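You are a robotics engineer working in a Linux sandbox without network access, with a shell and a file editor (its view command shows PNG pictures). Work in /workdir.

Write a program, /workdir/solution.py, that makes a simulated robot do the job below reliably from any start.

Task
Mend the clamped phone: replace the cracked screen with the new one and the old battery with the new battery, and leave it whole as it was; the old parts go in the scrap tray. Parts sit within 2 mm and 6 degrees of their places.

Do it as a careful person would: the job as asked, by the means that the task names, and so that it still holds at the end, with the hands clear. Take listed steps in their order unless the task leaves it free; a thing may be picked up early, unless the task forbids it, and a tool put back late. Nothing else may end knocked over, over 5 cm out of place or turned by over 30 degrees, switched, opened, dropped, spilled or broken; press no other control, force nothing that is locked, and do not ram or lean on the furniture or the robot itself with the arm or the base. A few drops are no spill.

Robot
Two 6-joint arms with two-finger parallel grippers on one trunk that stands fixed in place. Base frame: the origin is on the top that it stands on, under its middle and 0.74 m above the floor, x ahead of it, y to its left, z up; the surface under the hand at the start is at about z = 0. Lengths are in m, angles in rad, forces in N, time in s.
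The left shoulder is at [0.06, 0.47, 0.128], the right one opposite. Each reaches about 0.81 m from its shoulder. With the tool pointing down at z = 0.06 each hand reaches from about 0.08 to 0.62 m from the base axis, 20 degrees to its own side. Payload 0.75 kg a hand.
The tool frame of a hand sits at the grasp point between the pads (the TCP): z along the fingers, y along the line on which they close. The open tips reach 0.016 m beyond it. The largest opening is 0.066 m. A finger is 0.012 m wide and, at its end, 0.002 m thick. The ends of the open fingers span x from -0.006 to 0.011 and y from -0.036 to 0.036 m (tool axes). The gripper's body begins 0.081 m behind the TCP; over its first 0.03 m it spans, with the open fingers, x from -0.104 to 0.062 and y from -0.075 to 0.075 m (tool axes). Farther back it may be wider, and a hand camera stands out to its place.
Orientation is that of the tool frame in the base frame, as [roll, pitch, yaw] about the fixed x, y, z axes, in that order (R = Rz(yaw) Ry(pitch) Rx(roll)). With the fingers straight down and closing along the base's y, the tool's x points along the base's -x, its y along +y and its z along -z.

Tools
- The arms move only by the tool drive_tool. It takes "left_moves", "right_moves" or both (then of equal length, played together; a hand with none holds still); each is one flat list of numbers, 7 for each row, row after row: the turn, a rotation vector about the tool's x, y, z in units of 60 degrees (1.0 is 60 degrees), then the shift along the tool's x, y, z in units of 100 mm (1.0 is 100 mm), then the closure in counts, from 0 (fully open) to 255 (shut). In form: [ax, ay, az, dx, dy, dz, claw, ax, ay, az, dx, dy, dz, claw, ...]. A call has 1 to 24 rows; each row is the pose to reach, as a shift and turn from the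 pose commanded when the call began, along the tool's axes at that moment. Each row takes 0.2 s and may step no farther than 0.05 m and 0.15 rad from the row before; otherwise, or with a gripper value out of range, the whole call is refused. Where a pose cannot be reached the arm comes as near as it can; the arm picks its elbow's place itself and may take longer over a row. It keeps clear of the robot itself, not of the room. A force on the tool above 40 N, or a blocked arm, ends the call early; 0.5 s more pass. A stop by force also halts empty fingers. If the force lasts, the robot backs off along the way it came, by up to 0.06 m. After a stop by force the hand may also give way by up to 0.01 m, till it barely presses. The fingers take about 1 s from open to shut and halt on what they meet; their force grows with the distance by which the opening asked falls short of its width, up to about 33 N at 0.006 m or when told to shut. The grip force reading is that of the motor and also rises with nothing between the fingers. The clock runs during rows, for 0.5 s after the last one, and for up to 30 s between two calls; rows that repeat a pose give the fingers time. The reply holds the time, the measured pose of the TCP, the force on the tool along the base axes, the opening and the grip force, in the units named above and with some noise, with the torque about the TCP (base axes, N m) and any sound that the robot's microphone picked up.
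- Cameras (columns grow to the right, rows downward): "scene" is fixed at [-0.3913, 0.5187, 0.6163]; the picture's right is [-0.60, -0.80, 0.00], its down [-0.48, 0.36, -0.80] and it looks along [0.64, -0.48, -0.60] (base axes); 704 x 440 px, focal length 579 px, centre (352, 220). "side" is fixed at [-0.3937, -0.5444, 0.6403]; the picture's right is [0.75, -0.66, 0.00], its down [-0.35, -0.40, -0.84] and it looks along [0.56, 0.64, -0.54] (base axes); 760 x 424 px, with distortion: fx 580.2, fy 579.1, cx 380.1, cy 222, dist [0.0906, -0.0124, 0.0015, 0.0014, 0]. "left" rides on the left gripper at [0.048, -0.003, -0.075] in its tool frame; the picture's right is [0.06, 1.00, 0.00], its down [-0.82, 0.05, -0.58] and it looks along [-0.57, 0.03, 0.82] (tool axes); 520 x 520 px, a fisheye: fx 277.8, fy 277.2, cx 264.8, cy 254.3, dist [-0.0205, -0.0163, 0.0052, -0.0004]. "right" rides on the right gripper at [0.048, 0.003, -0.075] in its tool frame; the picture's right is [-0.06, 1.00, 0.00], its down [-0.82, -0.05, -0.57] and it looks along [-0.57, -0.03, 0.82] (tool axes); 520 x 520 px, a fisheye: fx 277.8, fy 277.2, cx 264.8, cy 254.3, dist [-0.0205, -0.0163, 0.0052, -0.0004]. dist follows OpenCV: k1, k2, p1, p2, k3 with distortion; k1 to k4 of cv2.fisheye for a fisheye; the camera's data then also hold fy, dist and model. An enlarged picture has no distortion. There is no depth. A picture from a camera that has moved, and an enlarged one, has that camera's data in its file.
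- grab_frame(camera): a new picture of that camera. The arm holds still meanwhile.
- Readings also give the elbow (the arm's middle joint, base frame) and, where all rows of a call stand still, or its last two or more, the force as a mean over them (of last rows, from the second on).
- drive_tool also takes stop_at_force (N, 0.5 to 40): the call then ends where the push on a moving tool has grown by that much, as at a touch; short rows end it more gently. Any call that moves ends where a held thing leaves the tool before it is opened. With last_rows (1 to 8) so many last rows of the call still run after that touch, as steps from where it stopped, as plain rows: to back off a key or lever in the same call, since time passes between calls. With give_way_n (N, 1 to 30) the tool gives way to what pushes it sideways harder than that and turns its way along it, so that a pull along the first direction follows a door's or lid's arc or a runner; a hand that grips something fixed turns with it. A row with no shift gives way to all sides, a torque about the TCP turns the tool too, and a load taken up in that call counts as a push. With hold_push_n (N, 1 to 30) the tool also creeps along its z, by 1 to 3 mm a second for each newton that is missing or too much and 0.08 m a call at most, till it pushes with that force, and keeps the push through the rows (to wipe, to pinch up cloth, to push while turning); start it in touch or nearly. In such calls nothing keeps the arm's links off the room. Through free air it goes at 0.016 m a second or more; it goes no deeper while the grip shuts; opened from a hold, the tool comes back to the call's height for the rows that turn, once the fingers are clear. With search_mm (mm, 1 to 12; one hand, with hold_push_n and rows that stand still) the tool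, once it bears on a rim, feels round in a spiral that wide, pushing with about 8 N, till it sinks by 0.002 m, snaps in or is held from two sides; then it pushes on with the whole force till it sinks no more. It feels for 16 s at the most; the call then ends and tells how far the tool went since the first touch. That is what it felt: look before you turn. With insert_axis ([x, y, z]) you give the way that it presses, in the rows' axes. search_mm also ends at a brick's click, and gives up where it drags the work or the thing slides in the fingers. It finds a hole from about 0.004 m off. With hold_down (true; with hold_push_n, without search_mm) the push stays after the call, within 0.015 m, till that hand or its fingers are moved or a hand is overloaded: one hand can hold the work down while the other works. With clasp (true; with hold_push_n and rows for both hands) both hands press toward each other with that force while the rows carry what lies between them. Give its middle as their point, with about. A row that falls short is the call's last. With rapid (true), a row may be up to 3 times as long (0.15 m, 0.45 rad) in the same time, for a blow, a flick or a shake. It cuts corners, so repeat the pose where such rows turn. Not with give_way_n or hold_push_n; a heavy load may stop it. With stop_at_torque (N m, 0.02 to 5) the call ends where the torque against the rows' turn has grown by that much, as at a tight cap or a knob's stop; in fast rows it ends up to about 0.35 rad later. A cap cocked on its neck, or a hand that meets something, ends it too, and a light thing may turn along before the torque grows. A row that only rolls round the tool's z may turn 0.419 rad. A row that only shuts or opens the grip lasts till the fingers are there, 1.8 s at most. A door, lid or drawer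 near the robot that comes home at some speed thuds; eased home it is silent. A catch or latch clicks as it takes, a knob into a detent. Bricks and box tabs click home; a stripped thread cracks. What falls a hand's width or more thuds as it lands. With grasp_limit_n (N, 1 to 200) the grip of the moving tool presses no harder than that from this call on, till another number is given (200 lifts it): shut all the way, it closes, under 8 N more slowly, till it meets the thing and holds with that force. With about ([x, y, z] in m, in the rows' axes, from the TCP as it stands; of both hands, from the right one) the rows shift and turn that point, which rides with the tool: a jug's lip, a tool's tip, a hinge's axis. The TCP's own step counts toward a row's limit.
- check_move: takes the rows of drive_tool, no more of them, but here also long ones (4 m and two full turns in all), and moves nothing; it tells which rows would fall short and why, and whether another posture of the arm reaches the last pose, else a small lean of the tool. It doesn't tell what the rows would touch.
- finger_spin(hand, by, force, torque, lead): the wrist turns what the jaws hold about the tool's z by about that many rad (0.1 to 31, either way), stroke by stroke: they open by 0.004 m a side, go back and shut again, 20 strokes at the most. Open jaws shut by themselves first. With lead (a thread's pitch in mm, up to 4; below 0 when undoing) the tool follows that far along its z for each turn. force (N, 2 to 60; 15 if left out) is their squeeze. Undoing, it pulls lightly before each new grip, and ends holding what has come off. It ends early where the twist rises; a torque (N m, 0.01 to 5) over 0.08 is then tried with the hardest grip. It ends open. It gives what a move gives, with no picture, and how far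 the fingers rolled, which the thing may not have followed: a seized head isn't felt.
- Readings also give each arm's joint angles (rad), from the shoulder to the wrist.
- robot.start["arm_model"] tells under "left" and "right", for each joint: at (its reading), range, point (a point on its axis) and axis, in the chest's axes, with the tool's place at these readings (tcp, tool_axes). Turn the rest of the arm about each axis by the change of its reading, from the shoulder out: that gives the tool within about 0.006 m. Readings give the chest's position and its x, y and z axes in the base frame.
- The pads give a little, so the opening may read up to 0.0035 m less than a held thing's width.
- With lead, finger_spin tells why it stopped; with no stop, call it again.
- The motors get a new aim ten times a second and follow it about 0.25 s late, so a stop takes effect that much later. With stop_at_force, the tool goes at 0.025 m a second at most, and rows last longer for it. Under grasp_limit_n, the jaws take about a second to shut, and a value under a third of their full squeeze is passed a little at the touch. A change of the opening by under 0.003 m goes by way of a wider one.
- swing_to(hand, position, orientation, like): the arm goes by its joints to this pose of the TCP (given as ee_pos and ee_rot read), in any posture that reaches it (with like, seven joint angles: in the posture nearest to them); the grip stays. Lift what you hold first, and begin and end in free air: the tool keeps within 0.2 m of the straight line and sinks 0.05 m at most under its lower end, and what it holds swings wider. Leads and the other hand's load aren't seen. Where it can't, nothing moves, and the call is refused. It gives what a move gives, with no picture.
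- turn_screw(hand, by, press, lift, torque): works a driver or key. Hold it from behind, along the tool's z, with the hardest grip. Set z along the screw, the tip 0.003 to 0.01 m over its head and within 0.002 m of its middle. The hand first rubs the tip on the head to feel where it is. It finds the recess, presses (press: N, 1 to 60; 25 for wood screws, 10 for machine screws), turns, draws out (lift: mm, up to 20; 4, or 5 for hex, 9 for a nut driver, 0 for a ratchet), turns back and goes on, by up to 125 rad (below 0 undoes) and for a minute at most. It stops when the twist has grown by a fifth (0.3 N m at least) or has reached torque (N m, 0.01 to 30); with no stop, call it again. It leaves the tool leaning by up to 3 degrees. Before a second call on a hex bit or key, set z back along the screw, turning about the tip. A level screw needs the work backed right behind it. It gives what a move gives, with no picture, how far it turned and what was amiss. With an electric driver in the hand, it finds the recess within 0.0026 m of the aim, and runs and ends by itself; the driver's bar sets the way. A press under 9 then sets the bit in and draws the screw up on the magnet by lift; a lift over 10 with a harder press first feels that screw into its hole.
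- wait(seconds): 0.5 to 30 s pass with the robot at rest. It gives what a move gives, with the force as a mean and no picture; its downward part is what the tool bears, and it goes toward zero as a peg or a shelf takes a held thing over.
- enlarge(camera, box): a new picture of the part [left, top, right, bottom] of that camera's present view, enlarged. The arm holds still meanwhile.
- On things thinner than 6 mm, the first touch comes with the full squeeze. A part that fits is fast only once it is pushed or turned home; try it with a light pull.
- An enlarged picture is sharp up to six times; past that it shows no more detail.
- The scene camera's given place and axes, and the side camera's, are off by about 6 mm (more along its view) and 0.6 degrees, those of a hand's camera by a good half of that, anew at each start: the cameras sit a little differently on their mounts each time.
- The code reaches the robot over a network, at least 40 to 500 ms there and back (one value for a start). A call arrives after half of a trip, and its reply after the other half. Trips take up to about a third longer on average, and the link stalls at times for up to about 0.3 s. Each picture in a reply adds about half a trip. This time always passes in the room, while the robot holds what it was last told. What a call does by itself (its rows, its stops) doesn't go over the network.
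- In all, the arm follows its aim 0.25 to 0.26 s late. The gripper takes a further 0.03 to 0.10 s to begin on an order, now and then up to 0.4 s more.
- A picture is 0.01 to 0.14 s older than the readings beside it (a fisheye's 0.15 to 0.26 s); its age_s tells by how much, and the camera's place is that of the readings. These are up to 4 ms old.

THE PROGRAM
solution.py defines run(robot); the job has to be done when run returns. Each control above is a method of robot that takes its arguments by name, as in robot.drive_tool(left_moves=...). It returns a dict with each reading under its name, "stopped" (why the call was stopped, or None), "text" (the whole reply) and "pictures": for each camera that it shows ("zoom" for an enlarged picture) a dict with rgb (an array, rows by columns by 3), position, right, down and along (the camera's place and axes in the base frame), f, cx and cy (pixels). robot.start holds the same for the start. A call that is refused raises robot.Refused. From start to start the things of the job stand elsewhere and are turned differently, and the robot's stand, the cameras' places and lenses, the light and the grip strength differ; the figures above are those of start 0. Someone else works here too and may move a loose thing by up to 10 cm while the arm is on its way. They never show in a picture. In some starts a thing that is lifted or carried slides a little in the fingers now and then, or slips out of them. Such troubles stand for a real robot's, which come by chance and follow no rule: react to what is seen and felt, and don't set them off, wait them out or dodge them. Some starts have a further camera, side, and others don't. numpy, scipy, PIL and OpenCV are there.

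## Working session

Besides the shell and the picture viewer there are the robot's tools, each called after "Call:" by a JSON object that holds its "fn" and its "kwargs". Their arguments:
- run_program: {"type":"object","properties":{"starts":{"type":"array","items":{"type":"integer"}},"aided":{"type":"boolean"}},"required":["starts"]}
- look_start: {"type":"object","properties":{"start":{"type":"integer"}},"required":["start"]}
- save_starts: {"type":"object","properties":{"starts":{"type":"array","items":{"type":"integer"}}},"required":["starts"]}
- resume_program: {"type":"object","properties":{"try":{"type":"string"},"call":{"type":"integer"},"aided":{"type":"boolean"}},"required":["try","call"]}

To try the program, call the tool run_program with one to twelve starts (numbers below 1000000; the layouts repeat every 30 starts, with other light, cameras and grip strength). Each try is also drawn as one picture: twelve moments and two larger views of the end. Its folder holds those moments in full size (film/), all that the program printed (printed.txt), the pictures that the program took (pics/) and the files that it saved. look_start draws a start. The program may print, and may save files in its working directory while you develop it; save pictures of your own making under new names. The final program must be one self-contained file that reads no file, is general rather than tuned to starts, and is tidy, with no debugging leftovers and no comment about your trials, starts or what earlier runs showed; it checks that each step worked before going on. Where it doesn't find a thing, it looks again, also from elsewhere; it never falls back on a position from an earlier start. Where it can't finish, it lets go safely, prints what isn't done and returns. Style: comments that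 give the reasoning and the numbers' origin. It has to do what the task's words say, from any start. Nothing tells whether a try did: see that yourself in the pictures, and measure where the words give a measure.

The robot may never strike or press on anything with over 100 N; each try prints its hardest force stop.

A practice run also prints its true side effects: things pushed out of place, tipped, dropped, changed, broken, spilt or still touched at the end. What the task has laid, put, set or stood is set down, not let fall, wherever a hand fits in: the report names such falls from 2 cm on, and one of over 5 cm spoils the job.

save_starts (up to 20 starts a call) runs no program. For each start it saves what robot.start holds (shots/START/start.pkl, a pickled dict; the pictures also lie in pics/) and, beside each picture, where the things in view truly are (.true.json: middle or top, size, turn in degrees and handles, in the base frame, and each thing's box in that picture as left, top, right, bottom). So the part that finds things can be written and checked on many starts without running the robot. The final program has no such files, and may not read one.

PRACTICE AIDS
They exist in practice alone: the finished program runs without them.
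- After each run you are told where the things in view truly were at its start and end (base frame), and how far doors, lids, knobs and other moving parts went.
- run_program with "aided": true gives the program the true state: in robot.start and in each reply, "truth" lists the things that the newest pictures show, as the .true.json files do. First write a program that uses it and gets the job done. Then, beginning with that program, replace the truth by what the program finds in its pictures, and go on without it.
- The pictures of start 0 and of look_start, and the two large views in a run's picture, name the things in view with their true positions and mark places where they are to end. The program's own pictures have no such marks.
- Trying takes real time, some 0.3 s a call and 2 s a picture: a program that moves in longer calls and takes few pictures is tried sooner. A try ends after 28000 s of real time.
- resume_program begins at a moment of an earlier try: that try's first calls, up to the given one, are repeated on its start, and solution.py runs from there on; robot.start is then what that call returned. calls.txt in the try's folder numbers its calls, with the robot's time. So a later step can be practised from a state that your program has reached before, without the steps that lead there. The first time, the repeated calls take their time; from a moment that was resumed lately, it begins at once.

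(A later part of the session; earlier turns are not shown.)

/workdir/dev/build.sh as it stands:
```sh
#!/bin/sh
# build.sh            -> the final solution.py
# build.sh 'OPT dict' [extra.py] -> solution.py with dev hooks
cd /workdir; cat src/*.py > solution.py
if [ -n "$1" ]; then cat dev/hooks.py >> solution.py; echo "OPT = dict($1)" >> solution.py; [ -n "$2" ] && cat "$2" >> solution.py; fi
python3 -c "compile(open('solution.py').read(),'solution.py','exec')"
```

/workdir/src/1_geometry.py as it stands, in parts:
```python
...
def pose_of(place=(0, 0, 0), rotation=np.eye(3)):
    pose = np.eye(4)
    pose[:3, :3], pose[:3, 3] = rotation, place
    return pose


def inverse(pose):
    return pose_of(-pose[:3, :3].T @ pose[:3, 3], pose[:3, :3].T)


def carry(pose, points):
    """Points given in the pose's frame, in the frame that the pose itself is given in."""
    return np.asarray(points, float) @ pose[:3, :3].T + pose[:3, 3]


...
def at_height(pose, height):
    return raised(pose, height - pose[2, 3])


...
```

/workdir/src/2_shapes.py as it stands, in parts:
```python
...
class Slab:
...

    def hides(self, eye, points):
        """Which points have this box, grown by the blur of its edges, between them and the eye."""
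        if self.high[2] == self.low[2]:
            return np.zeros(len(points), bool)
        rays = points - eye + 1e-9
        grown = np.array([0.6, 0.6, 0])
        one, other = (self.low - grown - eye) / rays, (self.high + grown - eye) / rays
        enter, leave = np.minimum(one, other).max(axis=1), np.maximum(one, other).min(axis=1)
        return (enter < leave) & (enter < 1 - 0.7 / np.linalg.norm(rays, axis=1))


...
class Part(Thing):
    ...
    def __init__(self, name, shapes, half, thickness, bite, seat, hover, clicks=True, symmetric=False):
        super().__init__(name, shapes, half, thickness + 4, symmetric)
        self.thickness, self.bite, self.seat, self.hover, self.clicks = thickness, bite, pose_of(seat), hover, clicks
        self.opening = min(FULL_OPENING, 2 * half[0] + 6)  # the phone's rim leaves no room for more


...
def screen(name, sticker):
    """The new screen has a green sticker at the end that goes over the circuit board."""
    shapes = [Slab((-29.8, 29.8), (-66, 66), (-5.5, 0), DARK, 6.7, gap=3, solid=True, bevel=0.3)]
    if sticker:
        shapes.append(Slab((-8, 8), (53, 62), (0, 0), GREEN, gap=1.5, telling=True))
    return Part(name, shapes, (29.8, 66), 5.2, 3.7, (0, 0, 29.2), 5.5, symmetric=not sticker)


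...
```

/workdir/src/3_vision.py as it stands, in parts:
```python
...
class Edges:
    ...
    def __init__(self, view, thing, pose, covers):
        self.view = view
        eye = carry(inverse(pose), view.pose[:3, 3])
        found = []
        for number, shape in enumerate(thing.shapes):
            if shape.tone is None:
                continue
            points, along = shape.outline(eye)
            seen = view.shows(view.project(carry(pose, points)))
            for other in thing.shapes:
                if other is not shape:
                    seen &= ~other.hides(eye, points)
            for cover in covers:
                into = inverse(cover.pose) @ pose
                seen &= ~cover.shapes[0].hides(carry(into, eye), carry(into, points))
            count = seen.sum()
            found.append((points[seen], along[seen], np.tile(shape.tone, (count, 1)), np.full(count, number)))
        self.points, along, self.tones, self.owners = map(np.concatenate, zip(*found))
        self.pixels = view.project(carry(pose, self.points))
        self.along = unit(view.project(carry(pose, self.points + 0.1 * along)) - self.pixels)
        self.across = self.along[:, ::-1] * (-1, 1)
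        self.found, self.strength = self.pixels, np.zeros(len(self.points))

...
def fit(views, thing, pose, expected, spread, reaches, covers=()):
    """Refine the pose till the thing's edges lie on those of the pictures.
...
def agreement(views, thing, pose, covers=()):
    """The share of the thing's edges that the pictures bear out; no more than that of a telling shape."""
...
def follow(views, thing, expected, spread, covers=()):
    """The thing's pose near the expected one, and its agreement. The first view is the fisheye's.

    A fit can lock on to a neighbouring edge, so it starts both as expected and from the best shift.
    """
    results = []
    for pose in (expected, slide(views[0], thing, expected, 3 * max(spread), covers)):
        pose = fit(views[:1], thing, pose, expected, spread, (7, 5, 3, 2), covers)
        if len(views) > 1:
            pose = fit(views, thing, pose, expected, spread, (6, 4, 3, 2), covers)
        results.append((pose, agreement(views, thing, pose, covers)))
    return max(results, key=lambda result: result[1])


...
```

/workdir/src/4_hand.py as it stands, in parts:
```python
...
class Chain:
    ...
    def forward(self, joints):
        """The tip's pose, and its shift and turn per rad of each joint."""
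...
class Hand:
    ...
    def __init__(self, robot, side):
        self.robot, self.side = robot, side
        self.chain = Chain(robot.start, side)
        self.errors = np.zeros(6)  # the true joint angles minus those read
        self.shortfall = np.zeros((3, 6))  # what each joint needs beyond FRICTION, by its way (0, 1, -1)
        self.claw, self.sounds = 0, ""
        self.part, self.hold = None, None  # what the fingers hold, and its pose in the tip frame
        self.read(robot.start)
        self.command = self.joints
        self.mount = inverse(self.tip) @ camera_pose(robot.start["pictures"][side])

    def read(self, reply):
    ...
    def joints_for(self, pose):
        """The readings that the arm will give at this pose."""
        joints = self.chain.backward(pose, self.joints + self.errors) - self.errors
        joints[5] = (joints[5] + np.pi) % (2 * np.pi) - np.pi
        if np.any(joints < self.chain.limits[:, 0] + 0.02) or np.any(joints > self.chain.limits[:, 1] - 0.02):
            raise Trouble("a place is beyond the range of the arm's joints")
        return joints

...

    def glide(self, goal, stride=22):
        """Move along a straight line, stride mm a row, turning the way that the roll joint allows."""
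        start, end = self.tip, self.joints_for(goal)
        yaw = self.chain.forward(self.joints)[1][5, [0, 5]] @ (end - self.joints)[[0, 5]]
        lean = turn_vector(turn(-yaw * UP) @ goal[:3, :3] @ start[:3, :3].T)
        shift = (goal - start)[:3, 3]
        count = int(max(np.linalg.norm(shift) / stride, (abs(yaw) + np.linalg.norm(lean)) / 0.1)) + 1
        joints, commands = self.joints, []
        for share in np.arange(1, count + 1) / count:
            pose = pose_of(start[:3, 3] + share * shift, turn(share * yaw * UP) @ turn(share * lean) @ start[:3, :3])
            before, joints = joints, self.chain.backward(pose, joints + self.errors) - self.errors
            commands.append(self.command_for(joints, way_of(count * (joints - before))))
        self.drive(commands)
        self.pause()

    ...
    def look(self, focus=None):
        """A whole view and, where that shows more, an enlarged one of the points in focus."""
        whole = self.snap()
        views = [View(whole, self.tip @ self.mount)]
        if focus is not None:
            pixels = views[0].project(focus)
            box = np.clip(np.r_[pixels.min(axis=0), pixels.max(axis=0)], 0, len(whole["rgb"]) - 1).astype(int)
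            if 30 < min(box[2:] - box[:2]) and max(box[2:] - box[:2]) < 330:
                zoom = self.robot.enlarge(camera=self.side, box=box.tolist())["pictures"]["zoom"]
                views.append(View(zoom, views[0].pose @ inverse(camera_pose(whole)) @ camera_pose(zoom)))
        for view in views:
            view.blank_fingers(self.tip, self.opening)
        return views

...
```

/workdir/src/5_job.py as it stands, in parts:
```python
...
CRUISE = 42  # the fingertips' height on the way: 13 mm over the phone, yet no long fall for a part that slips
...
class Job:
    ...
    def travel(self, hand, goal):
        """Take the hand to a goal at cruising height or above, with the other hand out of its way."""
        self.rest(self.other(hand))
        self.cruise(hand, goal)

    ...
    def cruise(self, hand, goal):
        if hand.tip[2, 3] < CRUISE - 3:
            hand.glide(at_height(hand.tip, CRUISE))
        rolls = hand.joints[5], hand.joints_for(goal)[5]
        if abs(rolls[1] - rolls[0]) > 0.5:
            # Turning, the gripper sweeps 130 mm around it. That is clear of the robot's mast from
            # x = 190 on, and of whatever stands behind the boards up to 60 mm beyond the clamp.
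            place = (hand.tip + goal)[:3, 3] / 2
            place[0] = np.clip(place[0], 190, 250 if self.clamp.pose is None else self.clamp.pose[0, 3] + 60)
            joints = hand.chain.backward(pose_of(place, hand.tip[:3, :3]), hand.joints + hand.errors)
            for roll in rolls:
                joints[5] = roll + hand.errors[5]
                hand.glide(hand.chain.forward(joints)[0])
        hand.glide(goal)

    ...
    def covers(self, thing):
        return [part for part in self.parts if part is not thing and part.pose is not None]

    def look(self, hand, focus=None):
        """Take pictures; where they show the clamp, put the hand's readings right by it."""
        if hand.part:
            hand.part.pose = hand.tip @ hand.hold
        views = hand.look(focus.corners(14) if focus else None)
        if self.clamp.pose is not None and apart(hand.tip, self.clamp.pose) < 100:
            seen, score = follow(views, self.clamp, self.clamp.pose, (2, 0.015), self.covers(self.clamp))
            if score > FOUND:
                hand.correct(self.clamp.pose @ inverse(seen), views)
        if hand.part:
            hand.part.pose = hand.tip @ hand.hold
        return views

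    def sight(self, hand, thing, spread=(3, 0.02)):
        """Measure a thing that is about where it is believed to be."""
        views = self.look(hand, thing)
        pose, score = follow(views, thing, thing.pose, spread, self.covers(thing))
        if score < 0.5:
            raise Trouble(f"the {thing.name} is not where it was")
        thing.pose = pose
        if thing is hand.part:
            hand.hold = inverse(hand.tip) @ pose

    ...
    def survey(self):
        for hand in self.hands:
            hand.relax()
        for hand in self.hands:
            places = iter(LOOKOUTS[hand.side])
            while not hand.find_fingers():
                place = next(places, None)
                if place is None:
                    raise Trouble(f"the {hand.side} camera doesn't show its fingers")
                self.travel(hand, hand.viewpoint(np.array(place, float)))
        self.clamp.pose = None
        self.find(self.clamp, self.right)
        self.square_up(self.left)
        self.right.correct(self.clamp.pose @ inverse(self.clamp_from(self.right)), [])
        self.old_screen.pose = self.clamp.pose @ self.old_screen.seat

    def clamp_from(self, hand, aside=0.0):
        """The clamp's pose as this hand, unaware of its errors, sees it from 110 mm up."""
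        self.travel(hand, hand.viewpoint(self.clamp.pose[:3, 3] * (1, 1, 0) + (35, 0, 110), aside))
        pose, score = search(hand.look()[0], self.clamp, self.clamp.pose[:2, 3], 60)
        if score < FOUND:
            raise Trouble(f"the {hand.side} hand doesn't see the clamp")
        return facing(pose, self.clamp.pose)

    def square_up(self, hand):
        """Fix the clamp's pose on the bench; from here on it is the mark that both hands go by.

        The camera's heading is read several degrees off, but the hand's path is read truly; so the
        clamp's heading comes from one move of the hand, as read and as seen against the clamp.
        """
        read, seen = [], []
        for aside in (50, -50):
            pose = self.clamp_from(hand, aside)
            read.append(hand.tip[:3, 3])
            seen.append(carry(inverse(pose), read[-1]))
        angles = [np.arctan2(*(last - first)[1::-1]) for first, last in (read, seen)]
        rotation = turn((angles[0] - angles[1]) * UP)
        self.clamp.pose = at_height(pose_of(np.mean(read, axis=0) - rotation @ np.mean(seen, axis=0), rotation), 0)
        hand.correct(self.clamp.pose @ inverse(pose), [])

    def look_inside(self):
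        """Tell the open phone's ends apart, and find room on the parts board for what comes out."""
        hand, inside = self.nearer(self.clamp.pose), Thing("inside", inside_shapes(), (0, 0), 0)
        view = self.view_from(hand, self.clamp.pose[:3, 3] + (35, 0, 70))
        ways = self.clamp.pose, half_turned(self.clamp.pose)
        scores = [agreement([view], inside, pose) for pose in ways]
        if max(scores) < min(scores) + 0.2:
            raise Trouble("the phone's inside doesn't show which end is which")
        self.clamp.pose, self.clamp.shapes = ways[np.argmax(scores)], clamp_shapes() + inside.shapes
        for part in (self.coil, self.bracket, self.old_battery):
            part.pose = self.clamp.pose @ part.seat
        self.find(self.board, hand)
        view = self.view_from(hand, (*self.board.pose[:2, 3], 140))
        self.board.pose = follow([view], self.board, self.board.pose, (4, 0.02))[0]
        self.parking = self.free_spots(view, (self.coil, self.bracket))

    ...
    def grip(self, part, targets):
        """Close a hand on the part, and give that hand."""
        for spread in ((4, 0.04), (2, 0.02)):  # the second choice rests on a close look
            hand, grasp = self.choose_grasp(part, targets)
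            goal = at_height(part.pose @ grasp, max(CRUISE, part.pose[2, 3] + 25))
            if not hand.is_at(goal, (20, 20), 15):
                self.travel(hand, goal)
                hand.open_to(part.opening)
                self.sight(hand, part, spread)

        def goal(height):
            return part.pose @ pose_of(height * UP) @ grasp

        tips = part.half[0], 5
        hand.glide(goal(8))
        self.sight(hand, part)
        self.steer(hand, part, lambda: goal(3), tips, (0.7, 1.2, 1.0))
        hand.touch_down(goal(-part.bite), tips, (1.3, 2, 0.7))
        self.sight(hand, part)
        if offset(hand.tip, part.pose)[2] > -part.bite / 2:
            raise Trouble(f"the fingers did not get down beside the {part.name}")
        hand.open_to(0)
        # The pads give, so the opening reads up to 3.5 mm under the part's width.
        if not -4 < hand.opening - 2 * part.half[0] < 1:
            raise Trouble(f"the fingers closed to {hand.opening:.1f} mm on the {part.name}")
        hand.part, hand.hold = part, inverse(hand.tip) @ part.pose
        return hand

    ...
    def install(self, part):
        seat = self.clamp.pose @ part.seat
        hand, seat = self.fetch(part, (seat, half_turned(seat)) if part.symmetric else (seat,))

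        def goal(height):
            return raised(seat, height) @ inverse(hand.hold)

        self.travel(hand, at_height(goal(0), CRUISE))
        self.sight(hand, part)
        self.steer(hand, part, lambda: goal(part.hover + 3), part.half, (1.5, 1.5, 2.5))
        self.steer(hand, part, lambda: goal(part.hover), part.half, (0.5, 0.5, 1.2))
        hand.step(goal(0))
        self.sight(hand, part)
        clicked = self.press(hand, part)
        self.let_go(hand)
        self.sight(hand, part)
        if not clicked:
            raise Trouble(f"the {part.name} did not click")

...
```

Call:
{"fn": "run_program", "kwargs": {"starts": [0,4], "aided": true}}

```text
start 0: the program ran to its end; ended at 94 s after 73 calls; force stops 0; side effects: none; picture: runs/019_start0/film.png
truly, at the start (base frame, m): new battery middle [0.226, 0.227, 0.014], turned -90.0 degrees; new screen middle [0.051, 0.234, 0.006], turned -9.0 degrees; cracked screen middle [0.243, 0.01, 0.027], turned -90.0 degrees; scrap top [0.268, -0.235, 0.004], turned -90.0 degrees; parts board middle [0.383, 0.01, 0.006], turned -90.0 degrees; scrap tray middle [0.268, -0.235, 0.012], turned -90.0 degrees; leaflet middle [0.57, -0.003, 0.133], turned -92.0 degrees; parts board middle [0.184, 0.229, 0.006], turned -90.0 degrees; earpiece middle [0.275, 0.52, 0.007], turned -90.0 degrees; key mat middle [0.211, 0.525, 0.015], turned -90.0 degrees; front shell middle [0.336, 0.565, 0.011], turned -90.0 degrees; parts board middle [0.273, 0.565, 0.006], turned -90.0 degrees; display window middle [0.275, 0.605, 0.013], turned -90.0 degrees
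truly, at the end (base frame, m): new battery middle [0.226, 0.227, 0.014], turned -90.0 degrees; connector bracket middle [0.243, 0.045, 0.025], turned -90.0 degrees; coil plate middle [0.243, -0.001, 0.025], turned -90.0 degrees; new screen middle [0.051, 0.234, 0.006], turned -9.0 degrees; cracked screen middle [0.244, -0.111, 0.027], turned -89.0 degrees; old battery middle [0.243, 0.005, 0.023], turned -90.0 degrees; scrap top [0.268, -0.235, 0.004], turned -90.0 degrees; scrap tray middle [0.268, -0.235, 0.012], turned -90.0 degrees; parts board middle [0.383, 0.01, 0.006], turned -90.0 degrees; parts board middle [0.184, 0.229, 0.006], turned -90.0 degrees; earpiece middle [0.275, 0.52, 0.007], turned -90.0 degrees; key mat middle [0.211, 0.525, 0.015], turned -90.0 degrees; front shell middle [0.336, 0.565, 0.011], turned -90.0 degrees; parts board middle [0.273, 0.565, 0.006], turned -90.0 degrees; display window middle [0.275, 0.605, 0.013], turned -90.0 degrees; small display middle [0.211, 0.61, 0.014], turned -90.0 degrees
71 STOPPED stopped in row 9 (right hand): the held thing left the tool; the commanded pose is now the measured one
73 !!!! TROUBLE the cracked screen has left the fingers
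CRASH Trouble('the cracked screen has left the fingers') ['go', '<lambda>', 'scrap', 'travel', 'cruise', 'new', 'glide', 'drive', 'relax', 'swing', 'pause']
73 END cpu 6

start 4: the program ran to its end; ended at 91 s after 68 calls; force stops 0; side effects: none; picture: runs/019_start4/film.png
truly, at the start (base frame, m): new battery middle [0.347, 0.314, 0.014], turned -101.0 degrees; new screen middle [0.202, 0.262, 0.006], turned 168.0 degrees; cracked screen middle [0.293, 0.06, 0.027], turned -90.0 degrees; scrap top [0.318, -0.185, 0.004], turned -90.0 degrees; scrap tray middle [0.318, -0.185, 0.012], turned -90.0 degrees; parts board middle [0.433, 0.06, 0.006], turned -90.0 degrees; parts board middle [0.307, 0.323, 0.006], turned -101.0 degrees; leaflet middle [0.608, 0.116, 0.133], turned -91.0 degrees
truly, at the end (base frame, m): new battery middle [0.347, 0.314, 0.014], turned -101.0 degrees; new screen middle [0.202, 0.262, 0.006], turned 168.0 degrees; cracked screen middle [0.293, 0.06, 0.027], turned -90.0 degrees; scrap top [0.318, -0.185, 0.004], turned -90.0 degrees; parts board middle [0.433, 0.06, 0.006], turned -90.0 degrees; parts board middle [0.307, 0.323, 0.006], turned -101.0 degrees; scrap tray middle [0.318, -0.185, 0.012], turned -90.0 degrees; key mat middle [0.261, 0.575, 0.015], turned -90.0 degrees; leaflet middle [0.608, 0.116, 0.133], turned -91.0 degrees; parts board middle [0.323, 0.615, 0.006], turned -90.0 degrees; front shell middle [0.386, 0.615, 0.011], turned -90.0 degrees; display window middle [0.325, 0.655, 0.013], turned -90.0 degrees
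66 STOPPED stopped in row 5 (right hand): the held thing left the tool; the commanded pose is now the measured one
68 !!!! TROUBLE the cracked screen has left the fingers
CRASH Trouble('the cracked screen has left the fingers') ['go', '<lambda>', 'scrap', 'fetch', 'new', 'glide', 'drive', 'relax', 'swing', 'pause']
68 END cpu 9
```

```bash
cd /workdir && cat runs/019_start0/dev.txt | grep -v '^ \|^Trace\|^<\|^$' ; cat runs/019_start4/dev.txt | grep -v '^ \|^Trace\|^<\|^$'; ls runs/019_start0
```

```text
[  0   0.0] ==== STEP 0 find the phone
[  5   4.0]   fingers right True [ 43.9   5.1 -96.1]
[  6   4.0]   fingers left True [ 42.8  -2.  -89.8]
[  8   8.0]   glide left [280. 340. 180.] j6 0.53 [ 0.9  -0.14  0.4 ] [ 0.1 -0.  -0.2]
[ 10  10.4]   glide right [280. -90. 200.] j6 1.04 [ 1.07 -1.    0.11] [-0.  -0.1 -0.1]
[ 11  10.4]    search clamp          1.00 (array([234. ,  -3.6,  -0.6]), np.float64(3.8), np.float64(2.0)) None
[ 13  13.9]   glide right [ 280. -215.  190.] j6 1.04 [ 0.39 -0.64 -2.34] [-0.2 -0.1 -0. ]
[ 15  16.9]   glide right [ 280. -217.  190.] j6 0.52 [ 0.52 -0.31  0.07] [-0.1 -0.2  0. ]
[ 17  19.9]   glide right [ 280. -340.  180.] j6 0.52 [-0.1  -0.32 -0.  ] [-0.3  0.  -0.1]
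[ 19  23.3]   glide left [294. 181. 145.] j6 0.53 [-0.42 -1.06  0.21] [ 0.2 -0.1 -0.1]
[ 21  26.3]   glide left [294. 179. 145.] j6 1.05 [-0.39 -0.74 -1.09] [ 0.  -0.1  0.2]
[ 23  29.7]   glide left [314.  19. 110.] j6 1.05 [ 1.03 -0.76  0.29] [ 0.2  0.1 -0. ]
[ 24  29.7]    search clamp          0.98 (array([243. ,  16.6,   2.8]), np.float64(-1.3), np.float64(1.1)) None
[ 26  32.9]   glide left [222. -21. 110.] j6 1.25 [ 1.2  -1.83  1.01] [ 0.1 -0.2 -0.1]
[ 27  32.9]    search clamp          0.99 (array([244.6,  15. ,   2.4]), np.float64(-1.4), np.float64(1.2)) None
[ 29  36.8]   glide left [251. 157. 143.] j6 1.25 [0.49 0.18 1.09] [0.  0.2 0.1]
[ 31  40.4]   glide left [251. 160. 143.] j6 0.50 [-0.03 -0.04  0.42] [ 0.  -0.1  0.1]
[ 33  44.0]   glide left [280. 340. 180.] j6 0.50 [ 1.02 -0.01  0.72] [-0.2  0.2  0.2]
[ 35  47.8]   glide right [ 280. -165.  145.] j6 0.52 [ 0.39  0.58 -0.41] [0.  0.1 0.1]
[ 37  50.9]   glide right [ 280. -162.  145.] j6 1.13 [ 0.98 -0.38  0.  ] [-0.2 -0.1 -0.3]
[ 39  54.5]   glide right [280.  14. 110.] j6 1.14 [ 0.46 -0.14  1.22] [ 0.2 -0.2  0.1]
[ 40  54.5]    search clamp          1.00 (array([244.2,  -2. ,  -0.3]), np.float64(3.8), np.float64(1.4)) None
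[ 40  54.5]    errors [array([  9.,  22., -43.,  -3.,  -4.,  77.]), array([  4., -18.,  38.,  -7., -39.,  28.])] shortfall [[[0.0, 0.0, 0.0, 0.0, 0.0, 0.0], [0.0, 0.0, 0.0, 0.0, 0.0, 0.0]], [[0.0, 0.0, 0.0, 0.0, 0.0, 0.0], [0.0, 0.0, 0.0, 0.0, 0.0, 0.0]]]
[ 40  54.5] ==== STEP 1 scrap the cracked screen
[ 42  58.1]   glide right [280. -90. 200.] j6 0.97 [ 0.85  0.25 -0.25] [-0.2 -0.   0.4]
[ 43  58.1]    search scrap tray     0.98 (array([ 271. , -229.7,   25.6]), np.float64(-0.0), np.float64(0.3)) [0.268, -0.235, 0.012]
[ 43  58.1]  grasp cracked screen right along 0 way -1
[ 45  62.1]   glide right [262. -38. 127.] j6 0.97 [-1.56  0.09  0.09] [-0.2  0.   0.2]
[ 47  66.9]   glide right [266. -42. 127.] j6 -0.44 [ 0.2  -0.57 -0.01] [0.1 0.  0.1]
[ 49  69.7]   glide right [245.  14.  54.] j6 -0.44 [ 0.96 -1.72  0.19] [-0.   0.1  0.1]
[ 50  70.7]   open right 65.6 -> 66.2 0.0
[ 52  70.7]    follow clamp          1.00 moved [ 1.91  0.16 -0.2 ] [-0.5  0.  -0.1] 
[ 52  70.7]    follow cracked screen 0.89 moved [ 0.15 -0.03  0.28] [ 0.2  0.3 -0. ] in clamp [ 0.15 -0.03 29.48] [ 0.2  0.3 -0. ]
[ 52  70.7]  grasp cracked screen right along 0 way -1
[ 54  74.5]   glide right [245.  14.  37.] j6 -0.44 [ 0.9   0.42 -0.02] [-0.1  0.   0.2]
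[ 56  74.5]    follow clamp          1.00 moved [-0.04  0.44  0.18] [0.1 0.1 0. ] 
[ 56  74.5]    follow cracked screen 0.70 moved [0.41 0.76 1.4 ] [-1.9  0.2  0.3] in clamp [ 0.57  0.73 30.88] [-1.7  0.5  0.3]
[ 62  81.4]   settle right 3 [-0.1  -0.25 -0.05] [ 0.1 -0.2  0.2]
[ 63  81.4]    follow clamp          1.00 moved [-0.14  0.05 -0.24] [-0.  -0.1 -0.1] 
[ 63  81.4]    follow cracked screen 0.68 moved [ 0.13 -0.06  0.02] [-0.3  0.1  0.2] in clamp [ 0.69  0.67 30.9 ] [-2.1  0.6  0.4]
[ 65  83.9]   touch right 1 [-0.28 -0.36  0.17] [ 0.  -0.2 -0.1]
[ 66  83.9]    follow clamp          1.00 moved [ 0.06 -0.12 -0.18] [-0.1 -0.1  0.1] 
[ 66  83.9]    follow cracked screen 0.79 moved [ 0.19 -0.09  0.06] [ 0.7 -0.  -0.4] in clamp [ 0.89  0.58 30.96] [-1.4  0.6  0. ]
[ 67  86.2]   open right 0 -> 58.7 32.8
[ 68  88.2] HEARD pop
[ 69  89.4]   glide right [245.  14.  45.] j6 -0.45 [ 0.46  0.61 -0.13] [-0.2  0.1 -0.1]
[ 70  89.4]    follow clamp          1.00 moved [-0.48  0.16  0.15] [-0.   0.   0.3] 
[ 70  89.4]    follow cracked screen 0.89 moved [-0.64 -0.93 -1.35] [ 1.4  0.1 -0.1] in clamp [ 0.1  -1.02 48.25] [-0.   0.9 -0.2]
[ 70  89.4]    hold [ 0.22 -0.9   3.22] [ 2.  -0.  -0.6]
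[ 71  92.1] STOPPED stopped in row 9 (right hand): the held thing left the tool; the commanded pose is now the measured one
[ 73  94.0] !!!! TROUBLE the cracked screen has left the fingers
[ 73  94.0] CRASH Traceback (most recent call last):
[ 73  94.0] END cpu 6
[  0   0.0] ==== STEP 0 find the phone
[  5   4.2]   fingers right True [ 44.2   5.  -94. ]
[  6   4.2]   fingers left True [ 39.7  -3.1 -85.4]
[  8   9.0]   glide left [280. 340. 180.] j6 0.53 [ 1.08 -0.96  1.08] [ 0.2  0.3 -0.1]
[ 10  11.6]   glide right [280. -90. 200.] j6 1.03 [ 0.03 -1.28 -0.01] [-0.1  0.1 -0.1]
[ 11  11.6]    search clamp          1.00 (array([284.6,  53.4,  -0.5]), np.float64(179.5), np.float64(2.4)) None
[ 13  15.4]   glide right [ 280. -215.  190.] j6 1.03 [-0.83 -0.25  0.29] [-0.1  0.  -0. ]
[ 15  18.5]   glide right [ 280. -217.  190.] j6 0.52 [ 0.28 -0.38 -0.99] [ 0.  -0.2 -0.1]
[ 17  21.8]   glide right [ 280. -340.  180.] j6 0.52 [-0.8  -1.11 -0.1 ] [ 0.  -0.  -0.1]
[ 19  26.3]   glide left [361.  82. 110.] j6 0.91 [ 0.5  -0.23 -0.01] [-0.1  0.1 -0.1]
[ 20  26.3]    search clamp          0.77 (array([286.9,  59.6,   8.5]), np.float64(3.7), np.float64(4.0)) None
[ 22  30.2]   glide left [276.  29. 110.] j6 1.11 [ 1.73 -0.76  0.5 ] [-0. -0.  0.]
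[ 23  30.2]    search clamp          1.00 (array([279.3,  69.2,   1. ]), np.float64(4.3), np.float64(4.8)) None
[ 25  34.2]   glide left [277. 183. 144.] j6 1.11 [1.32 0.9  0.35] [-0.1  0.1 -0. ]
[ 27  37.3]   glide left [277. 186. 144.] j6 0.58 [ 0.19 -0.22  0.04] [ 0.2 -0.2 -0.1]
[ 29  40.8]   glide left [280. 340. 180.] j6 0.58 [ 1.18 -0.13  0.79] [ 0.2  0.2 -0. ]
[ 31  44.4]   glide right [ 289. -169.  145.] j6 0.52 [ 0.15  1.27 -0.26] [-0.   0.2  0. ]
[ 33  47.5]   glide right [ 289. -167.  145.] j6 1.10 [-0.62 -1.04  0.56] [-0.1 -0.1  0.2]
[ 35  51.3]   glide right [297.   6. 110.] j6 1.10 [1.58 0.3  0.08] [-0.1  0.2  0. ]
[ 36  51.3]    search clamp          0.99 (array([290. ,  52.7,   0.6]), np.float64(-0.6), np.float64(1.8)) None
[ 36  51.3]    errors [array([ 25.,  44., -77., -25.,  14.,  45.]), array([ 34., -28.,  55., -77., -63., -58.])] shortfall [[[0.0, 0.0, 0.0, 0.0, 0.0, 0.0], [0.0, 0.0, 0.0, 0.0, 0.0, 0.0]], [[0.0, 0.0, 0.0, 0.0, 0.0, 0.0], [0.0, 0.0, 0.0, 0.0, 0.0, 0.0]]]
[ 36  51.3] ==== STEP 1 scrap the cracked screen
[ 38  55.1]   glide right [280. -90. 200.] j6 0.99 [ 0.27 -1.37  0.46] [0.  0.1 0. ]
[ 39  55.1]    search scrap tray     1.00 (array([ 315.6, -175.6,   26.3]), np.float64(178.4), np.float64(0.7)) [0.318, -0.185, 0.012]
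[ 39  55.1]  grasp cracked screen right along 22 way 1
[ 41  60.6]   glide right [286. -23. 127.] j6 0.99 [ 0.01  0.51 -0.34] [-0.1 -0.1 -0. ]
[ 43  65.5]   glide right [290. -27. 127.] j6 -0.43 [-0.23  1.51 -0.64] [ 0.1  0.1 -0.2]
[ 45  68.5]   glide right [292.  46.  54.] j6 -0.43 [ 0.37  2.02 -0.54] [-0.1 -0.1 -0.1]
[ 46  69.6]   open right 65.6 -> 65.9 0.0
[ 48  69.6]    follow clamp          0.99 moved [ 0.68  2.59 -1.21] [ 0.  -0.9  0.1] 
[ 48  69.6]    follow cracked screen 0.75 moved [-0.71  0.45  2.81] [ 1.8 -0.7  0.2] in clamp [-0.71  0.45 32.01] [ 1.8 -0.7  0.2]
[ 48  69.6]  grasp cracked screen right along 22 way 1
[ 50  74.4]   glide right [293.  46.  41.] j6 -0.45 [ 0.25 -0.6  -0.37] [-0.   0.1  0.1]
[ 52  74.4]    follow clamp          0.99 moved [-0.37  0.35 -0.73] [ 0.3  0.1 -0.1] 
[ 52  74.4]    follow cracked screen 0.86 moved [-0.47 -0.    1.28] [-1.7  0.4 -0.3] in clamp [-1.2   0.41 33.29] [ 0.1 -0.3 -0.1]
[ 54  77.8]   settle right 1 [-0.32  0.17 -0.19] [-0.  0.  0.]
[ 56  77.8]    follow clamp          0.97 moved [-0.19 -0.91  0.12] [-0.1  0.   0. ] 
[ 56  77.8]    follow cracked screen 0.83 moved [ 0.21  0.27 -1.27] [-0.2 -0.9  0. ] in clamp [-0.99  0.68 32.02] [-0.1 -1.2 -0. ]
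[ 58  81.0]   settle right 1 [ 0.   -0.03  0.31] [-0.  -0.1  0.1]
[ 60  81.0]    follow clamp          0.98 moved [ 0.13 -0.11  0.2 ] [ 0.1 -0.   0. ] 
[ 60  81.0]    follow cracked screen 0.87 moved [-0.11  0.   -0.38] [ 1.   0.3 -0.1] in clamp [-1.1   0.69 31.64] [ 0.9 -0.9 -0.1]
[ 62  84.2]   touch right 1 [-0.21  0.5   0.49] [-0.  -0.3  0. ]
[ 64  84.2]    follow clamp          0.98 moved [-0.12  0.17 -0.2 ] [-0.1  0.  -0. ] 
[ 64  84.2]    follow cracked screen 0.88 moved [ 0.36 -0.13 -0.84] [-0.4  0.2  0.1] in clamp [-0.72  0.57 30.8 ] [ 0.5 -0.6 -0. ]
[ 65  87.0]   open right 0 -> 58.5 23.5
[ 66  88.6] HEARD pop
[ 66  88.6] STOPPED stopped in row 5 (right hand): the held thing left the tool; the commanded pose is now the measured one
[ 68  90.7] !!!! TROUBLE the cracked screen has left the fingers
[ 68  90.7] CRASH Traceback (most recent call last):
[ 68  90.7] END cpu 9
calls.txt
dev.txt
film
film.png
log.pkl
o0011_clamp.jpg
o0024_clamp.jpg
o0027_clamp.jpg
o0040_clamp.jpg
o0043_scrap_tray.jpg
o0052_clamp.jpg
o0052_cracked_screen.jpg
o0056_clamp.jpg
o0056_cracked_screen.jpg
o0063_clamp.jpg
o0063_cracked_screen.jpg
o0066_clamp.jpg
o0066_cracked_screen.jpg
o0070_clamp.jpg
o0070_cracked_screen.jpg
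pics
printed.txt
solution.py
state0_0.pkl
state1_40.pkl
state99_73.pkl
```

```bash
cd /workdir && python3 dev/mont.py /tmp/m.png 3 620 runs/019_start0/o0056_cracked_screen.jpg runs/019_start0/o0066_cracked_screen.jpg runs/019_start0/o0070_cracked_screen.jpg runs/019_start4/o0020_clamp.jpg runs/019_start4/o0048_cracked_screen.jpg runs/019_start4/o0064_cracked_screen.jpg; cat dev/mont.py; python3 -c "
import cv2;print(cv2.imread('runs/019_start0/o0056_cracked_screen.jpg').shape)"
```

```text
import sys, cv2, numpy as np
def mont(files,out,cols=2,w=None,labels=True):
    ims=[cv2.imread(f) if isinstance(f,str) else f for f in files]
    if w: ims=[cv2.resize(i,(w,int(i.shape[0]*w/i.shape[1])),interpolation=cv2.INTER_AREA if w<i.shape[1] else cv2.INTER_CUBIC) for i in ims]
    H=max(i.shape[0] for i in ims);W=max(i.shape[1] for i in ims)
    rows=(len(ims)+cols-1)//cols
    o=np.zeros((rows*H,cols*W,3),np.uint8)
    for k,i in enumerate(ims):
        y,x=k//cols*H,k%cols*W
        o[y:y+i.shape[0],x:x+i.shape[1]]=i
        if labels and isinstance(files[k],str): cv2.putText(o,'/'.join(files[k].split('/')[-3::2]),(x+3,y+14),0,0.45,(0,255,255),1)
    cv2.imwrite(out,o)
if __name__=='__main__':
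    mont(sys.argv[4:],sys.argv[1],int(sys.argv[2]),int(sys.argv[3]) or None)
(520, 1040, 3)
```

View /workdir/runs/019_start0/o0056_cracked_screen.jpg

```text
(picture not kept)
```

View /tmp/m.png

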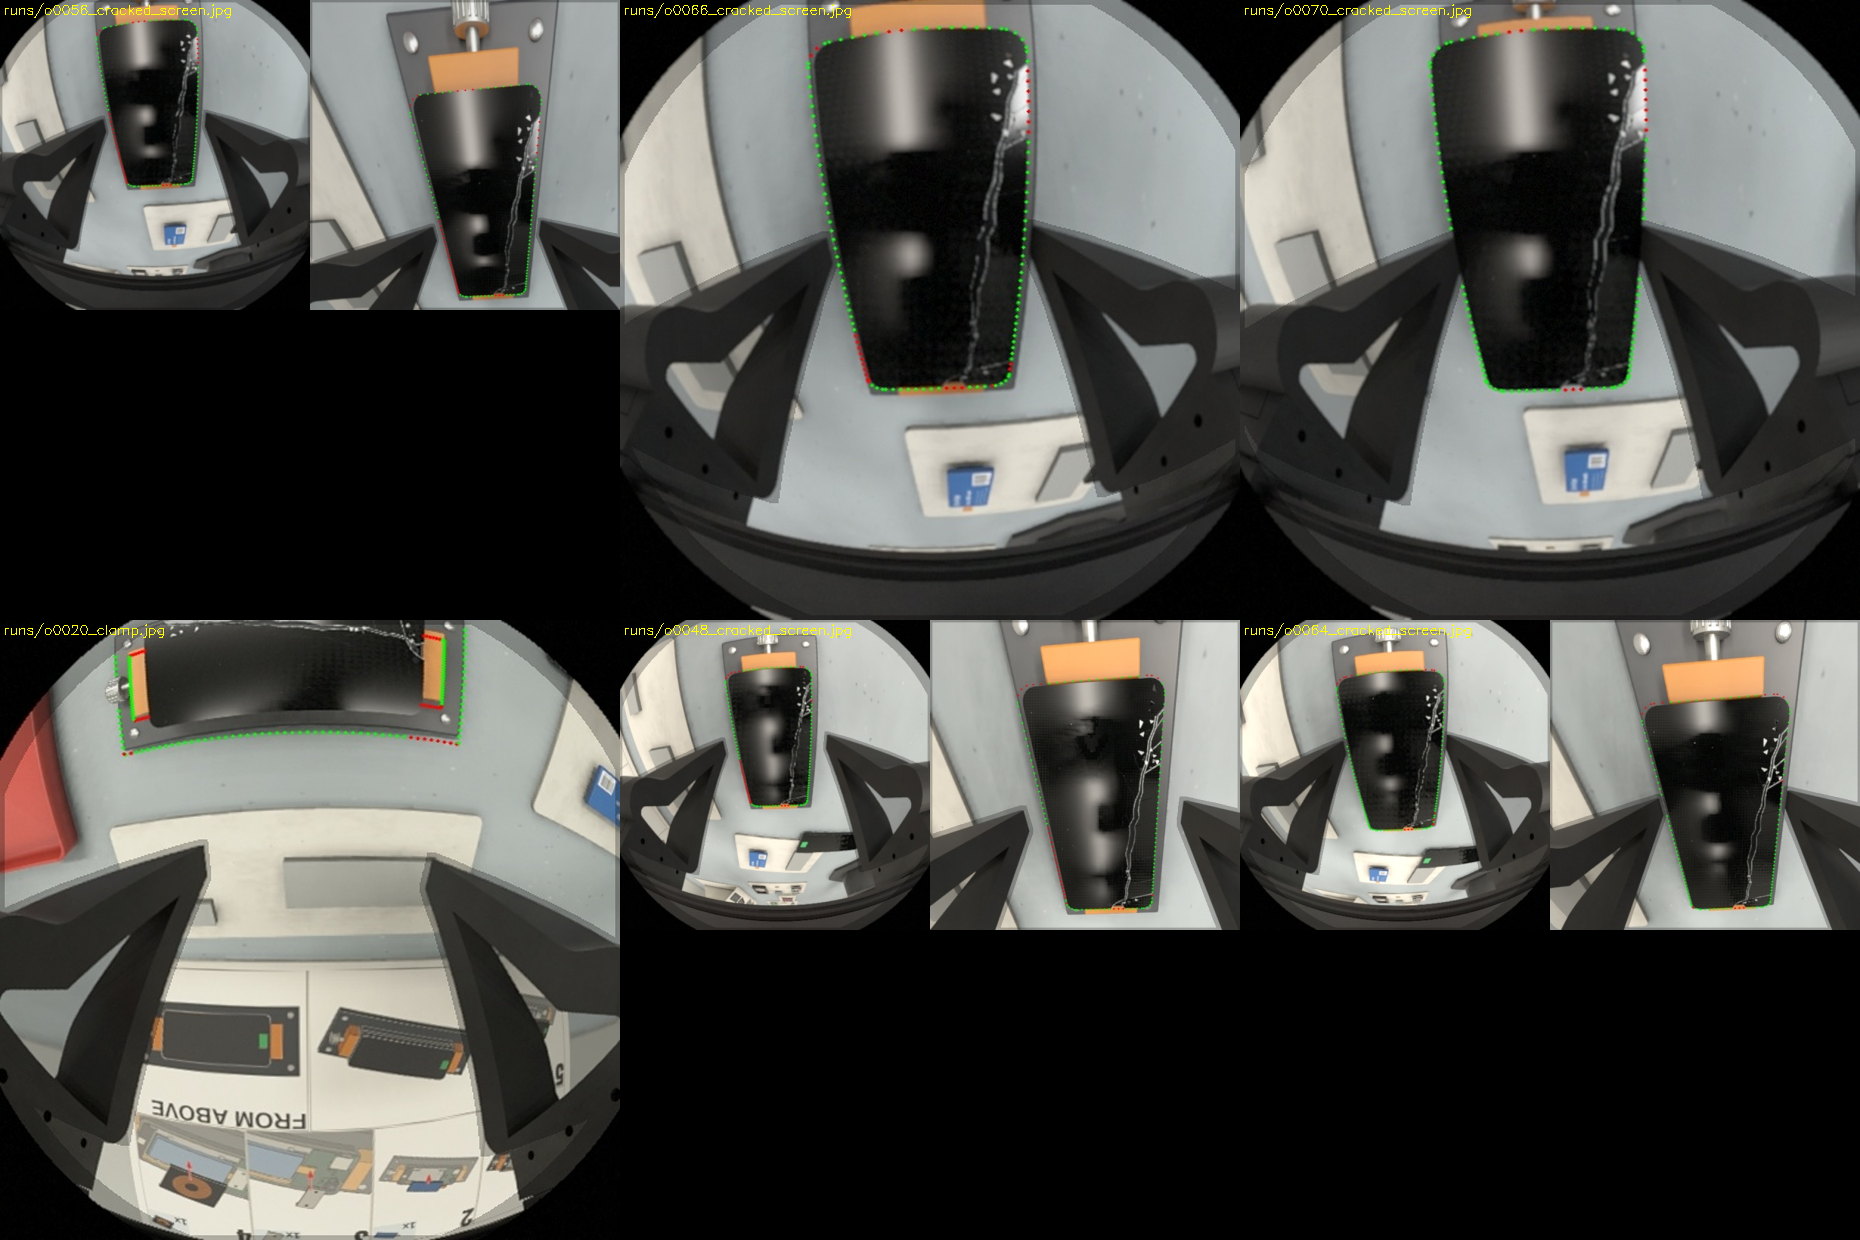

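```bash
cd /workdir && python3 - <<'E'
def sub(p,pairs):
    s=open(p).read()
    for a,b in pairs:
        assert s.count(a)==1,(p,a,s.count(a))
        s=s.replace(a,b)
    open(p,'w').write(s)
sub('src/2_shapes.py',[('''    def hides(self, eye, points):
        """Which points have this box, grown by the blur of its edges, between them and the eye."""
        if self.high[2] == self.low[2]:
            return np.zeros(len(points), bool)
        rays = points - eye + 1e-9
        grown = np.array([0.6, 0.6, 0])
        one, other = (self.low - grown - eye) / rays, (self.high + grown - eye) / rays
        enter, leave = np.minimum(one, other).max(axis=1), np.maximum(one, other).min(axis=1)
        return (enter < leave) & (enter < 1 - 0.7 / np.linalg.norm(rays, axis=1))
''','''    def depths(self, eye, points, margin):
        """How far behind each point its line of sight meets the box, grown sideways by the margin."""
        rays = points - eye + 1e-9
        grown = np.array([margin, margin, 0])
        one, other = (self.low - grown - eye) / rays, (self.high + grown - eye) / rays
        enter, leave = np.minimum(one, other).max(axis=1), np.maximum(one, other).min(axis=1)
        return np.where(enter < leave, (enter - 1) * np.linalg.norm(rays, axis=1), np.inf)

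    def hides(self, eye, points):
        return self.depths(eye, points, 0.6) < -0.7

    def crowds(self, eye, points, margin):
        """Which points are seen so close to the box's outline that the two edges blur into one."""
        return np.isfinite(self.depths(eye, points, margin)) & np.isinf(self.depths(eye, points, -margin))
'''),
('5.2, 3.7, (0, 0, 29.2)','5.2, 4.2, (0, 0, 29.2)'),
('''        self.opening = min(FULL''','''        self.seated = False
        self.opening = min(FULL''')])
sub('src/3_vision.py',[('''            for cover in covers:
                into = inverse(cover.pose) @ pose
                seen &= ~cover.shapes[0].hides(carry(into, eye), carry(into, points))
''','''            for cover in covers:
                into, outline = inverse(cover.pose) @ pose, cover.shapes[0]
                line = carry(into, eye), carry(into, points)
                blur = 4 * np.linalg.norm(line[0]) / view.focal[0]  # 4 pixels
                seen &= ~outline.hides(*line) & ~outline.crowds(*line, blur)
'''),
('''    A fit can lock on to a neighbouring edge, so it starts both as expected and from the best shift.
    """
    results = []
''','''    A fit can lock on to a neighbouring edge. So it looks no farther than the spread calls for, and
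    a wide one starts both as expected and from the best shift.
    """
    if max(spread) < 1:
        pose = fit(views, thing, expected, expected, spread, (4, 3, 2), covers)
        return pose, agreement(views, thing, pose, covers)
    results = []
''')])
sub('src/4_hand.py',[('''        start, end = self.tip, self.joints_for(goal)
        yaw = self.chain.forward(self.joints)[1][5, [0, 5]] @ (end - self.joints)[[0, 5]]
''','''        start, yaw = self.tip, self.yaw_to(goal)
'''),
('''    def glide(self, goal, stride=22):
        """Move along a straight line, stride mm a row, turning the way that the roll joint allows."""
''','''    def yaw_to(self, goal):
        """The turn about the vertical to the goal, the way round that the waist and roll joints allow."""
        return self.chain.forward(self.joints)[1][5, [0, 5]] @ (self.joints_for(goal) - self.joints)[[0, 5]]

    def glide(self, goal, stride=22):
        """Move along a straight line, stride mm a row."""
'''),
('''        self.read(robot.start)
''','''        self.corrected_at = None
        self.read(robot.start)
'''),
('''        for view in views:
            view.pose = change @ view.pose
''','''        self.corrected_at = self.joints
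        for view in views:
            view.pose = change @ view.pose

    def doubt(self):
        """How far off the tip may be, in shift and turn: little while the arm stands as it did when corrected."""
        if self.corrected_at is not None and abs(self.joints - self.corrected_at).max() < 0.2:
            return 0.5, 0.005
        return 2, 0.015
''')])
sub('src/5_job.py',[('''        rolls = hand.joints[5], hand.joints_for(goal)[5]
        if abs(rolls[1] - rolls[0]) > 0.5:
''','''        if abs(hand.yaw_to(goal)) > 0.5:
'''),
('for roll in rolls:','for roll in (hand.joints[5], hand.joints_for(goal)[5]):'),
('''        return [part for part in self.parts if part is not thing and part.pose is not None]
''','''        return [other for other in (self.clamp, *self.parts) if other is not thing and other.pose is not None]
'''),
('self.clamp.pose, (2, 0.015), self.covers','self.clamp.pose, hand.doubt(), self.covers'),
('''        views = self.look(hand, thing)
        pose, score''','''        views = self.look(hand, thing)
        if getattr(thing, "seated", False):
            return
        pose, score'''),
('''        self.old_screen.pose = self.clamp.pose @ self.old_screen.seat
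''','''        self.take_as_seated(self.old_screen)

    def take_as_seated(self, part):
        part.pose, part.seated = self.clamp.pose @ part.seat, True
'''),
('''            part.pose = self.clamp.pose @ part.seat
        self.find''','''            self.take_as_seated(part)
        self.find'''),
('+ (35, 0, 110), aside))','+ (5, 0, 110), aside))'),
('(50, -50)','(45, -45)'),
('''        hand.part, hand.hold = part, inverse(hand.tip) @ part.pose
''','''        hand.part, hand.hold, part.seated = part, inverse(hand.tip) @ part.pose, False
'''),
('''        self.travel(hand, at_height(goal(0), CRUISE))
        self.sight(hand, part)
''','''        # From right above, a held screen hides the clamp; so the hand takes its bearings from beside it.
        for aside in (40, 0):
            self.travel(hand, pose_of((-aside, 0, 0)) @ at_height(goal(0), CRUISE))
            self.sight(hand, part)
'''),
])
E
dev/build.sh 'draw=1'
```

```text
(no output)
```

Call:
{"fn": "run_program", "kwargs": {"starts": [0,4], "aided": true}}

```text
start 0: the program ran to its end; ended at 23 s after 19 calls; force stops 0; side effects: none; picture: runs/020_start0/film.png
truly, at the start (base frame, m): new battery middle [0.226, 0.227, 0.014], turned -90.0 degrees; new screen middle [0.051, 0.234, 0.006], turned -9.0 degrees; cracked screen middle [0.243, 0.01, 0.027], turned -90.0 degrees; scrap top [0.268, -0.235, 0.004], turned -90.0 degrees; parts board middle [0.383, 0.01, 0.006], turned -90.0 degrees; scrap tray middle [0.268, -0.235, 0.012], turned -90.0 degrees; leaflet middle [0.57, -0.003, 0.133], turned -92.0 degrees; parts board middle [0.184, 0.229, 0.006], turned -90.0 degrees; earpiece middle [0.275, 0.52, 0.007], turned -90.0 degrees; key mat middle [0.211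, 0.525, 0.015], turned -90.0 degrees; front shell middle [0.336, 0.565, 0.011], turned -90.0 degrees; parts board middle [0.273, 0.565, 0.006], turned -90.0 degrees; display window middle [0.275, 0.605, 0.013], turned -90.0 degrees
truly, at the end (base frame, m): new battery middle [0.226, 0.227, 0.014], turned -90.0 degrees; new screen middle [0.051, 0.234, 0.006], turned -9.0 degrees; cracked screen middle [0.243, 0.01, 0.027], turned -90.0 degrees; scrap top [0.268, -0.235, 0.004], turned -90.0 degrees; scrap tray middle [0.268, -0.235, 0.012], turned -90.0 degrees; parts board middle [0.383, 0.01, 0.006], turned -90.0 degrees; parts board middle [0.184, 0.229, 0.006], turned -90.0 degrees; leaflet middle [0.57, -0.003, 0.133], turned -92.0 degrees
19 !!!! TROUBLE the left hand doesn't see the clamp
CRASH Trouble("the left hand doesn't see the clamp") ['go', 'survey', 'square_up', 'clamp_from']
19 END cpu 2

start 4: the program ran to its end; ended at 21 s after 16 calls; force stops 0; side effects: none; picture: runs/020_start4/film.png
truly, at the start (base frame, m): new battery middle [0.347, 0.314, 0.014], turned -101.0 degrees; new screen middle [0.202, 0.262, 0.006], turned 168.0 degrees; cracked screen middle [0.293, 0.06, 0.027], turned -90.0 degrees; scrap top [0.318, -0.185, 0.004], turned -90.0 degrees; scrap tray middle [0.318, -0.185, 0.012], turned -90.0 degrees; parts board middle [0.433, 0.06, 0.006], turned -90.0 degrees; parts board middle [0.307, 0.323, 0.006], turned -101.0 degrees; leaflet middle [0.608, 0.116, 0.133], turned -91.0 degrees
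truly, at the end (base frame, m): new battery middle [0.347, 0.314, 0.014], turned -101.0 degrees; new screen middle [0.202, 0.262, 0.006], turned 168.0 degrees; cracked screen middle [0.293, 0.06, 0.027], turned -90.0 degrees; scrap top [0.318, -0.185, 0.004], turned -90.0 degrees; parts board middle [0.433, 0.06, 0.006], turned -90.0 degrees; scrap tray middle [0.318, -0.185, 0.012], turned -90.0 degrees; leaflet middle [0.608, 0.116, 0.133], turned -91.0 degrees; parts board middle [0.307, 0.323, 0.006], turned -101.0 degrees
16 !!!! TROUBLE the left hand doesn't see the clamp
CRASH Trouble("the left hand doesn't see the clamp") ['go', 'survey', 'square_up', 'clamp_from']
16 END cpu 1
```

```bash
cd /workdir && head -14 runs/020_start0/dev.txt; python3 dev/mont.py /tmp/m.png 2 0 runs/020_start0/o0019_clamp.jpg runs/020_start4/o0016_clamp.jpg
```

```text
[  0   0.0] ==== STEP 0 find the phone
[  5   4.0]   fingers right True [ 43.9   5.1 -96.1]
[  6   4.0]   fingers left True [ 42.8  -2.  -89.8]
[  8   7.9]   glide left [280. 340. 180.] j6 0.52 [ 0.73 -0.28  0.39] [0.  0.1 0.3]
[ 10  10.3]   glide right [280. -90. 200.] j6 1.04 [ 1.37 -0.51 -0.39] [-0.  -0.1 -0.2]
[ 11  10.3]    search clamp          1.00 (array([234. ,  -3.4,  -0.5]), np.float64(3.8), np.float64(2.1)) None
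[ 13  15.0]   glide right [ 280. -340.  180.] j6 0.53 [1.35 1.35 0.31] [-0.2 -0.2 -0. ]
[ 15  20.0]   glide left [280.  14. 110.] j6 1.11 [0.35 0.43 0.39] [-0.2  0.1  0. ]
[ 16  20.0]    search clamp          0.98 (array([243.4,  16. ,   2.5]), np.float64(178.6), np.float64(1.0)) None
[ 18  23.2]   glide left [196. -17. 110.] j6 1.29 [ 0.74 -0.82 -0.6 ] [-0.1 -0.   0.1]
[ 19  23.2]    search clamp          0.16 (array([195.5, -42.1,  -1.1]), np.float64(86.7), np.float64(1.5)) None
[ 19  23.2] !!!! TROUBLE the left hand doesn't see the clamp
[ 19  23.2] CRASH Traceback (most recent call last):
  File "solution.py", line 1288, in run
```

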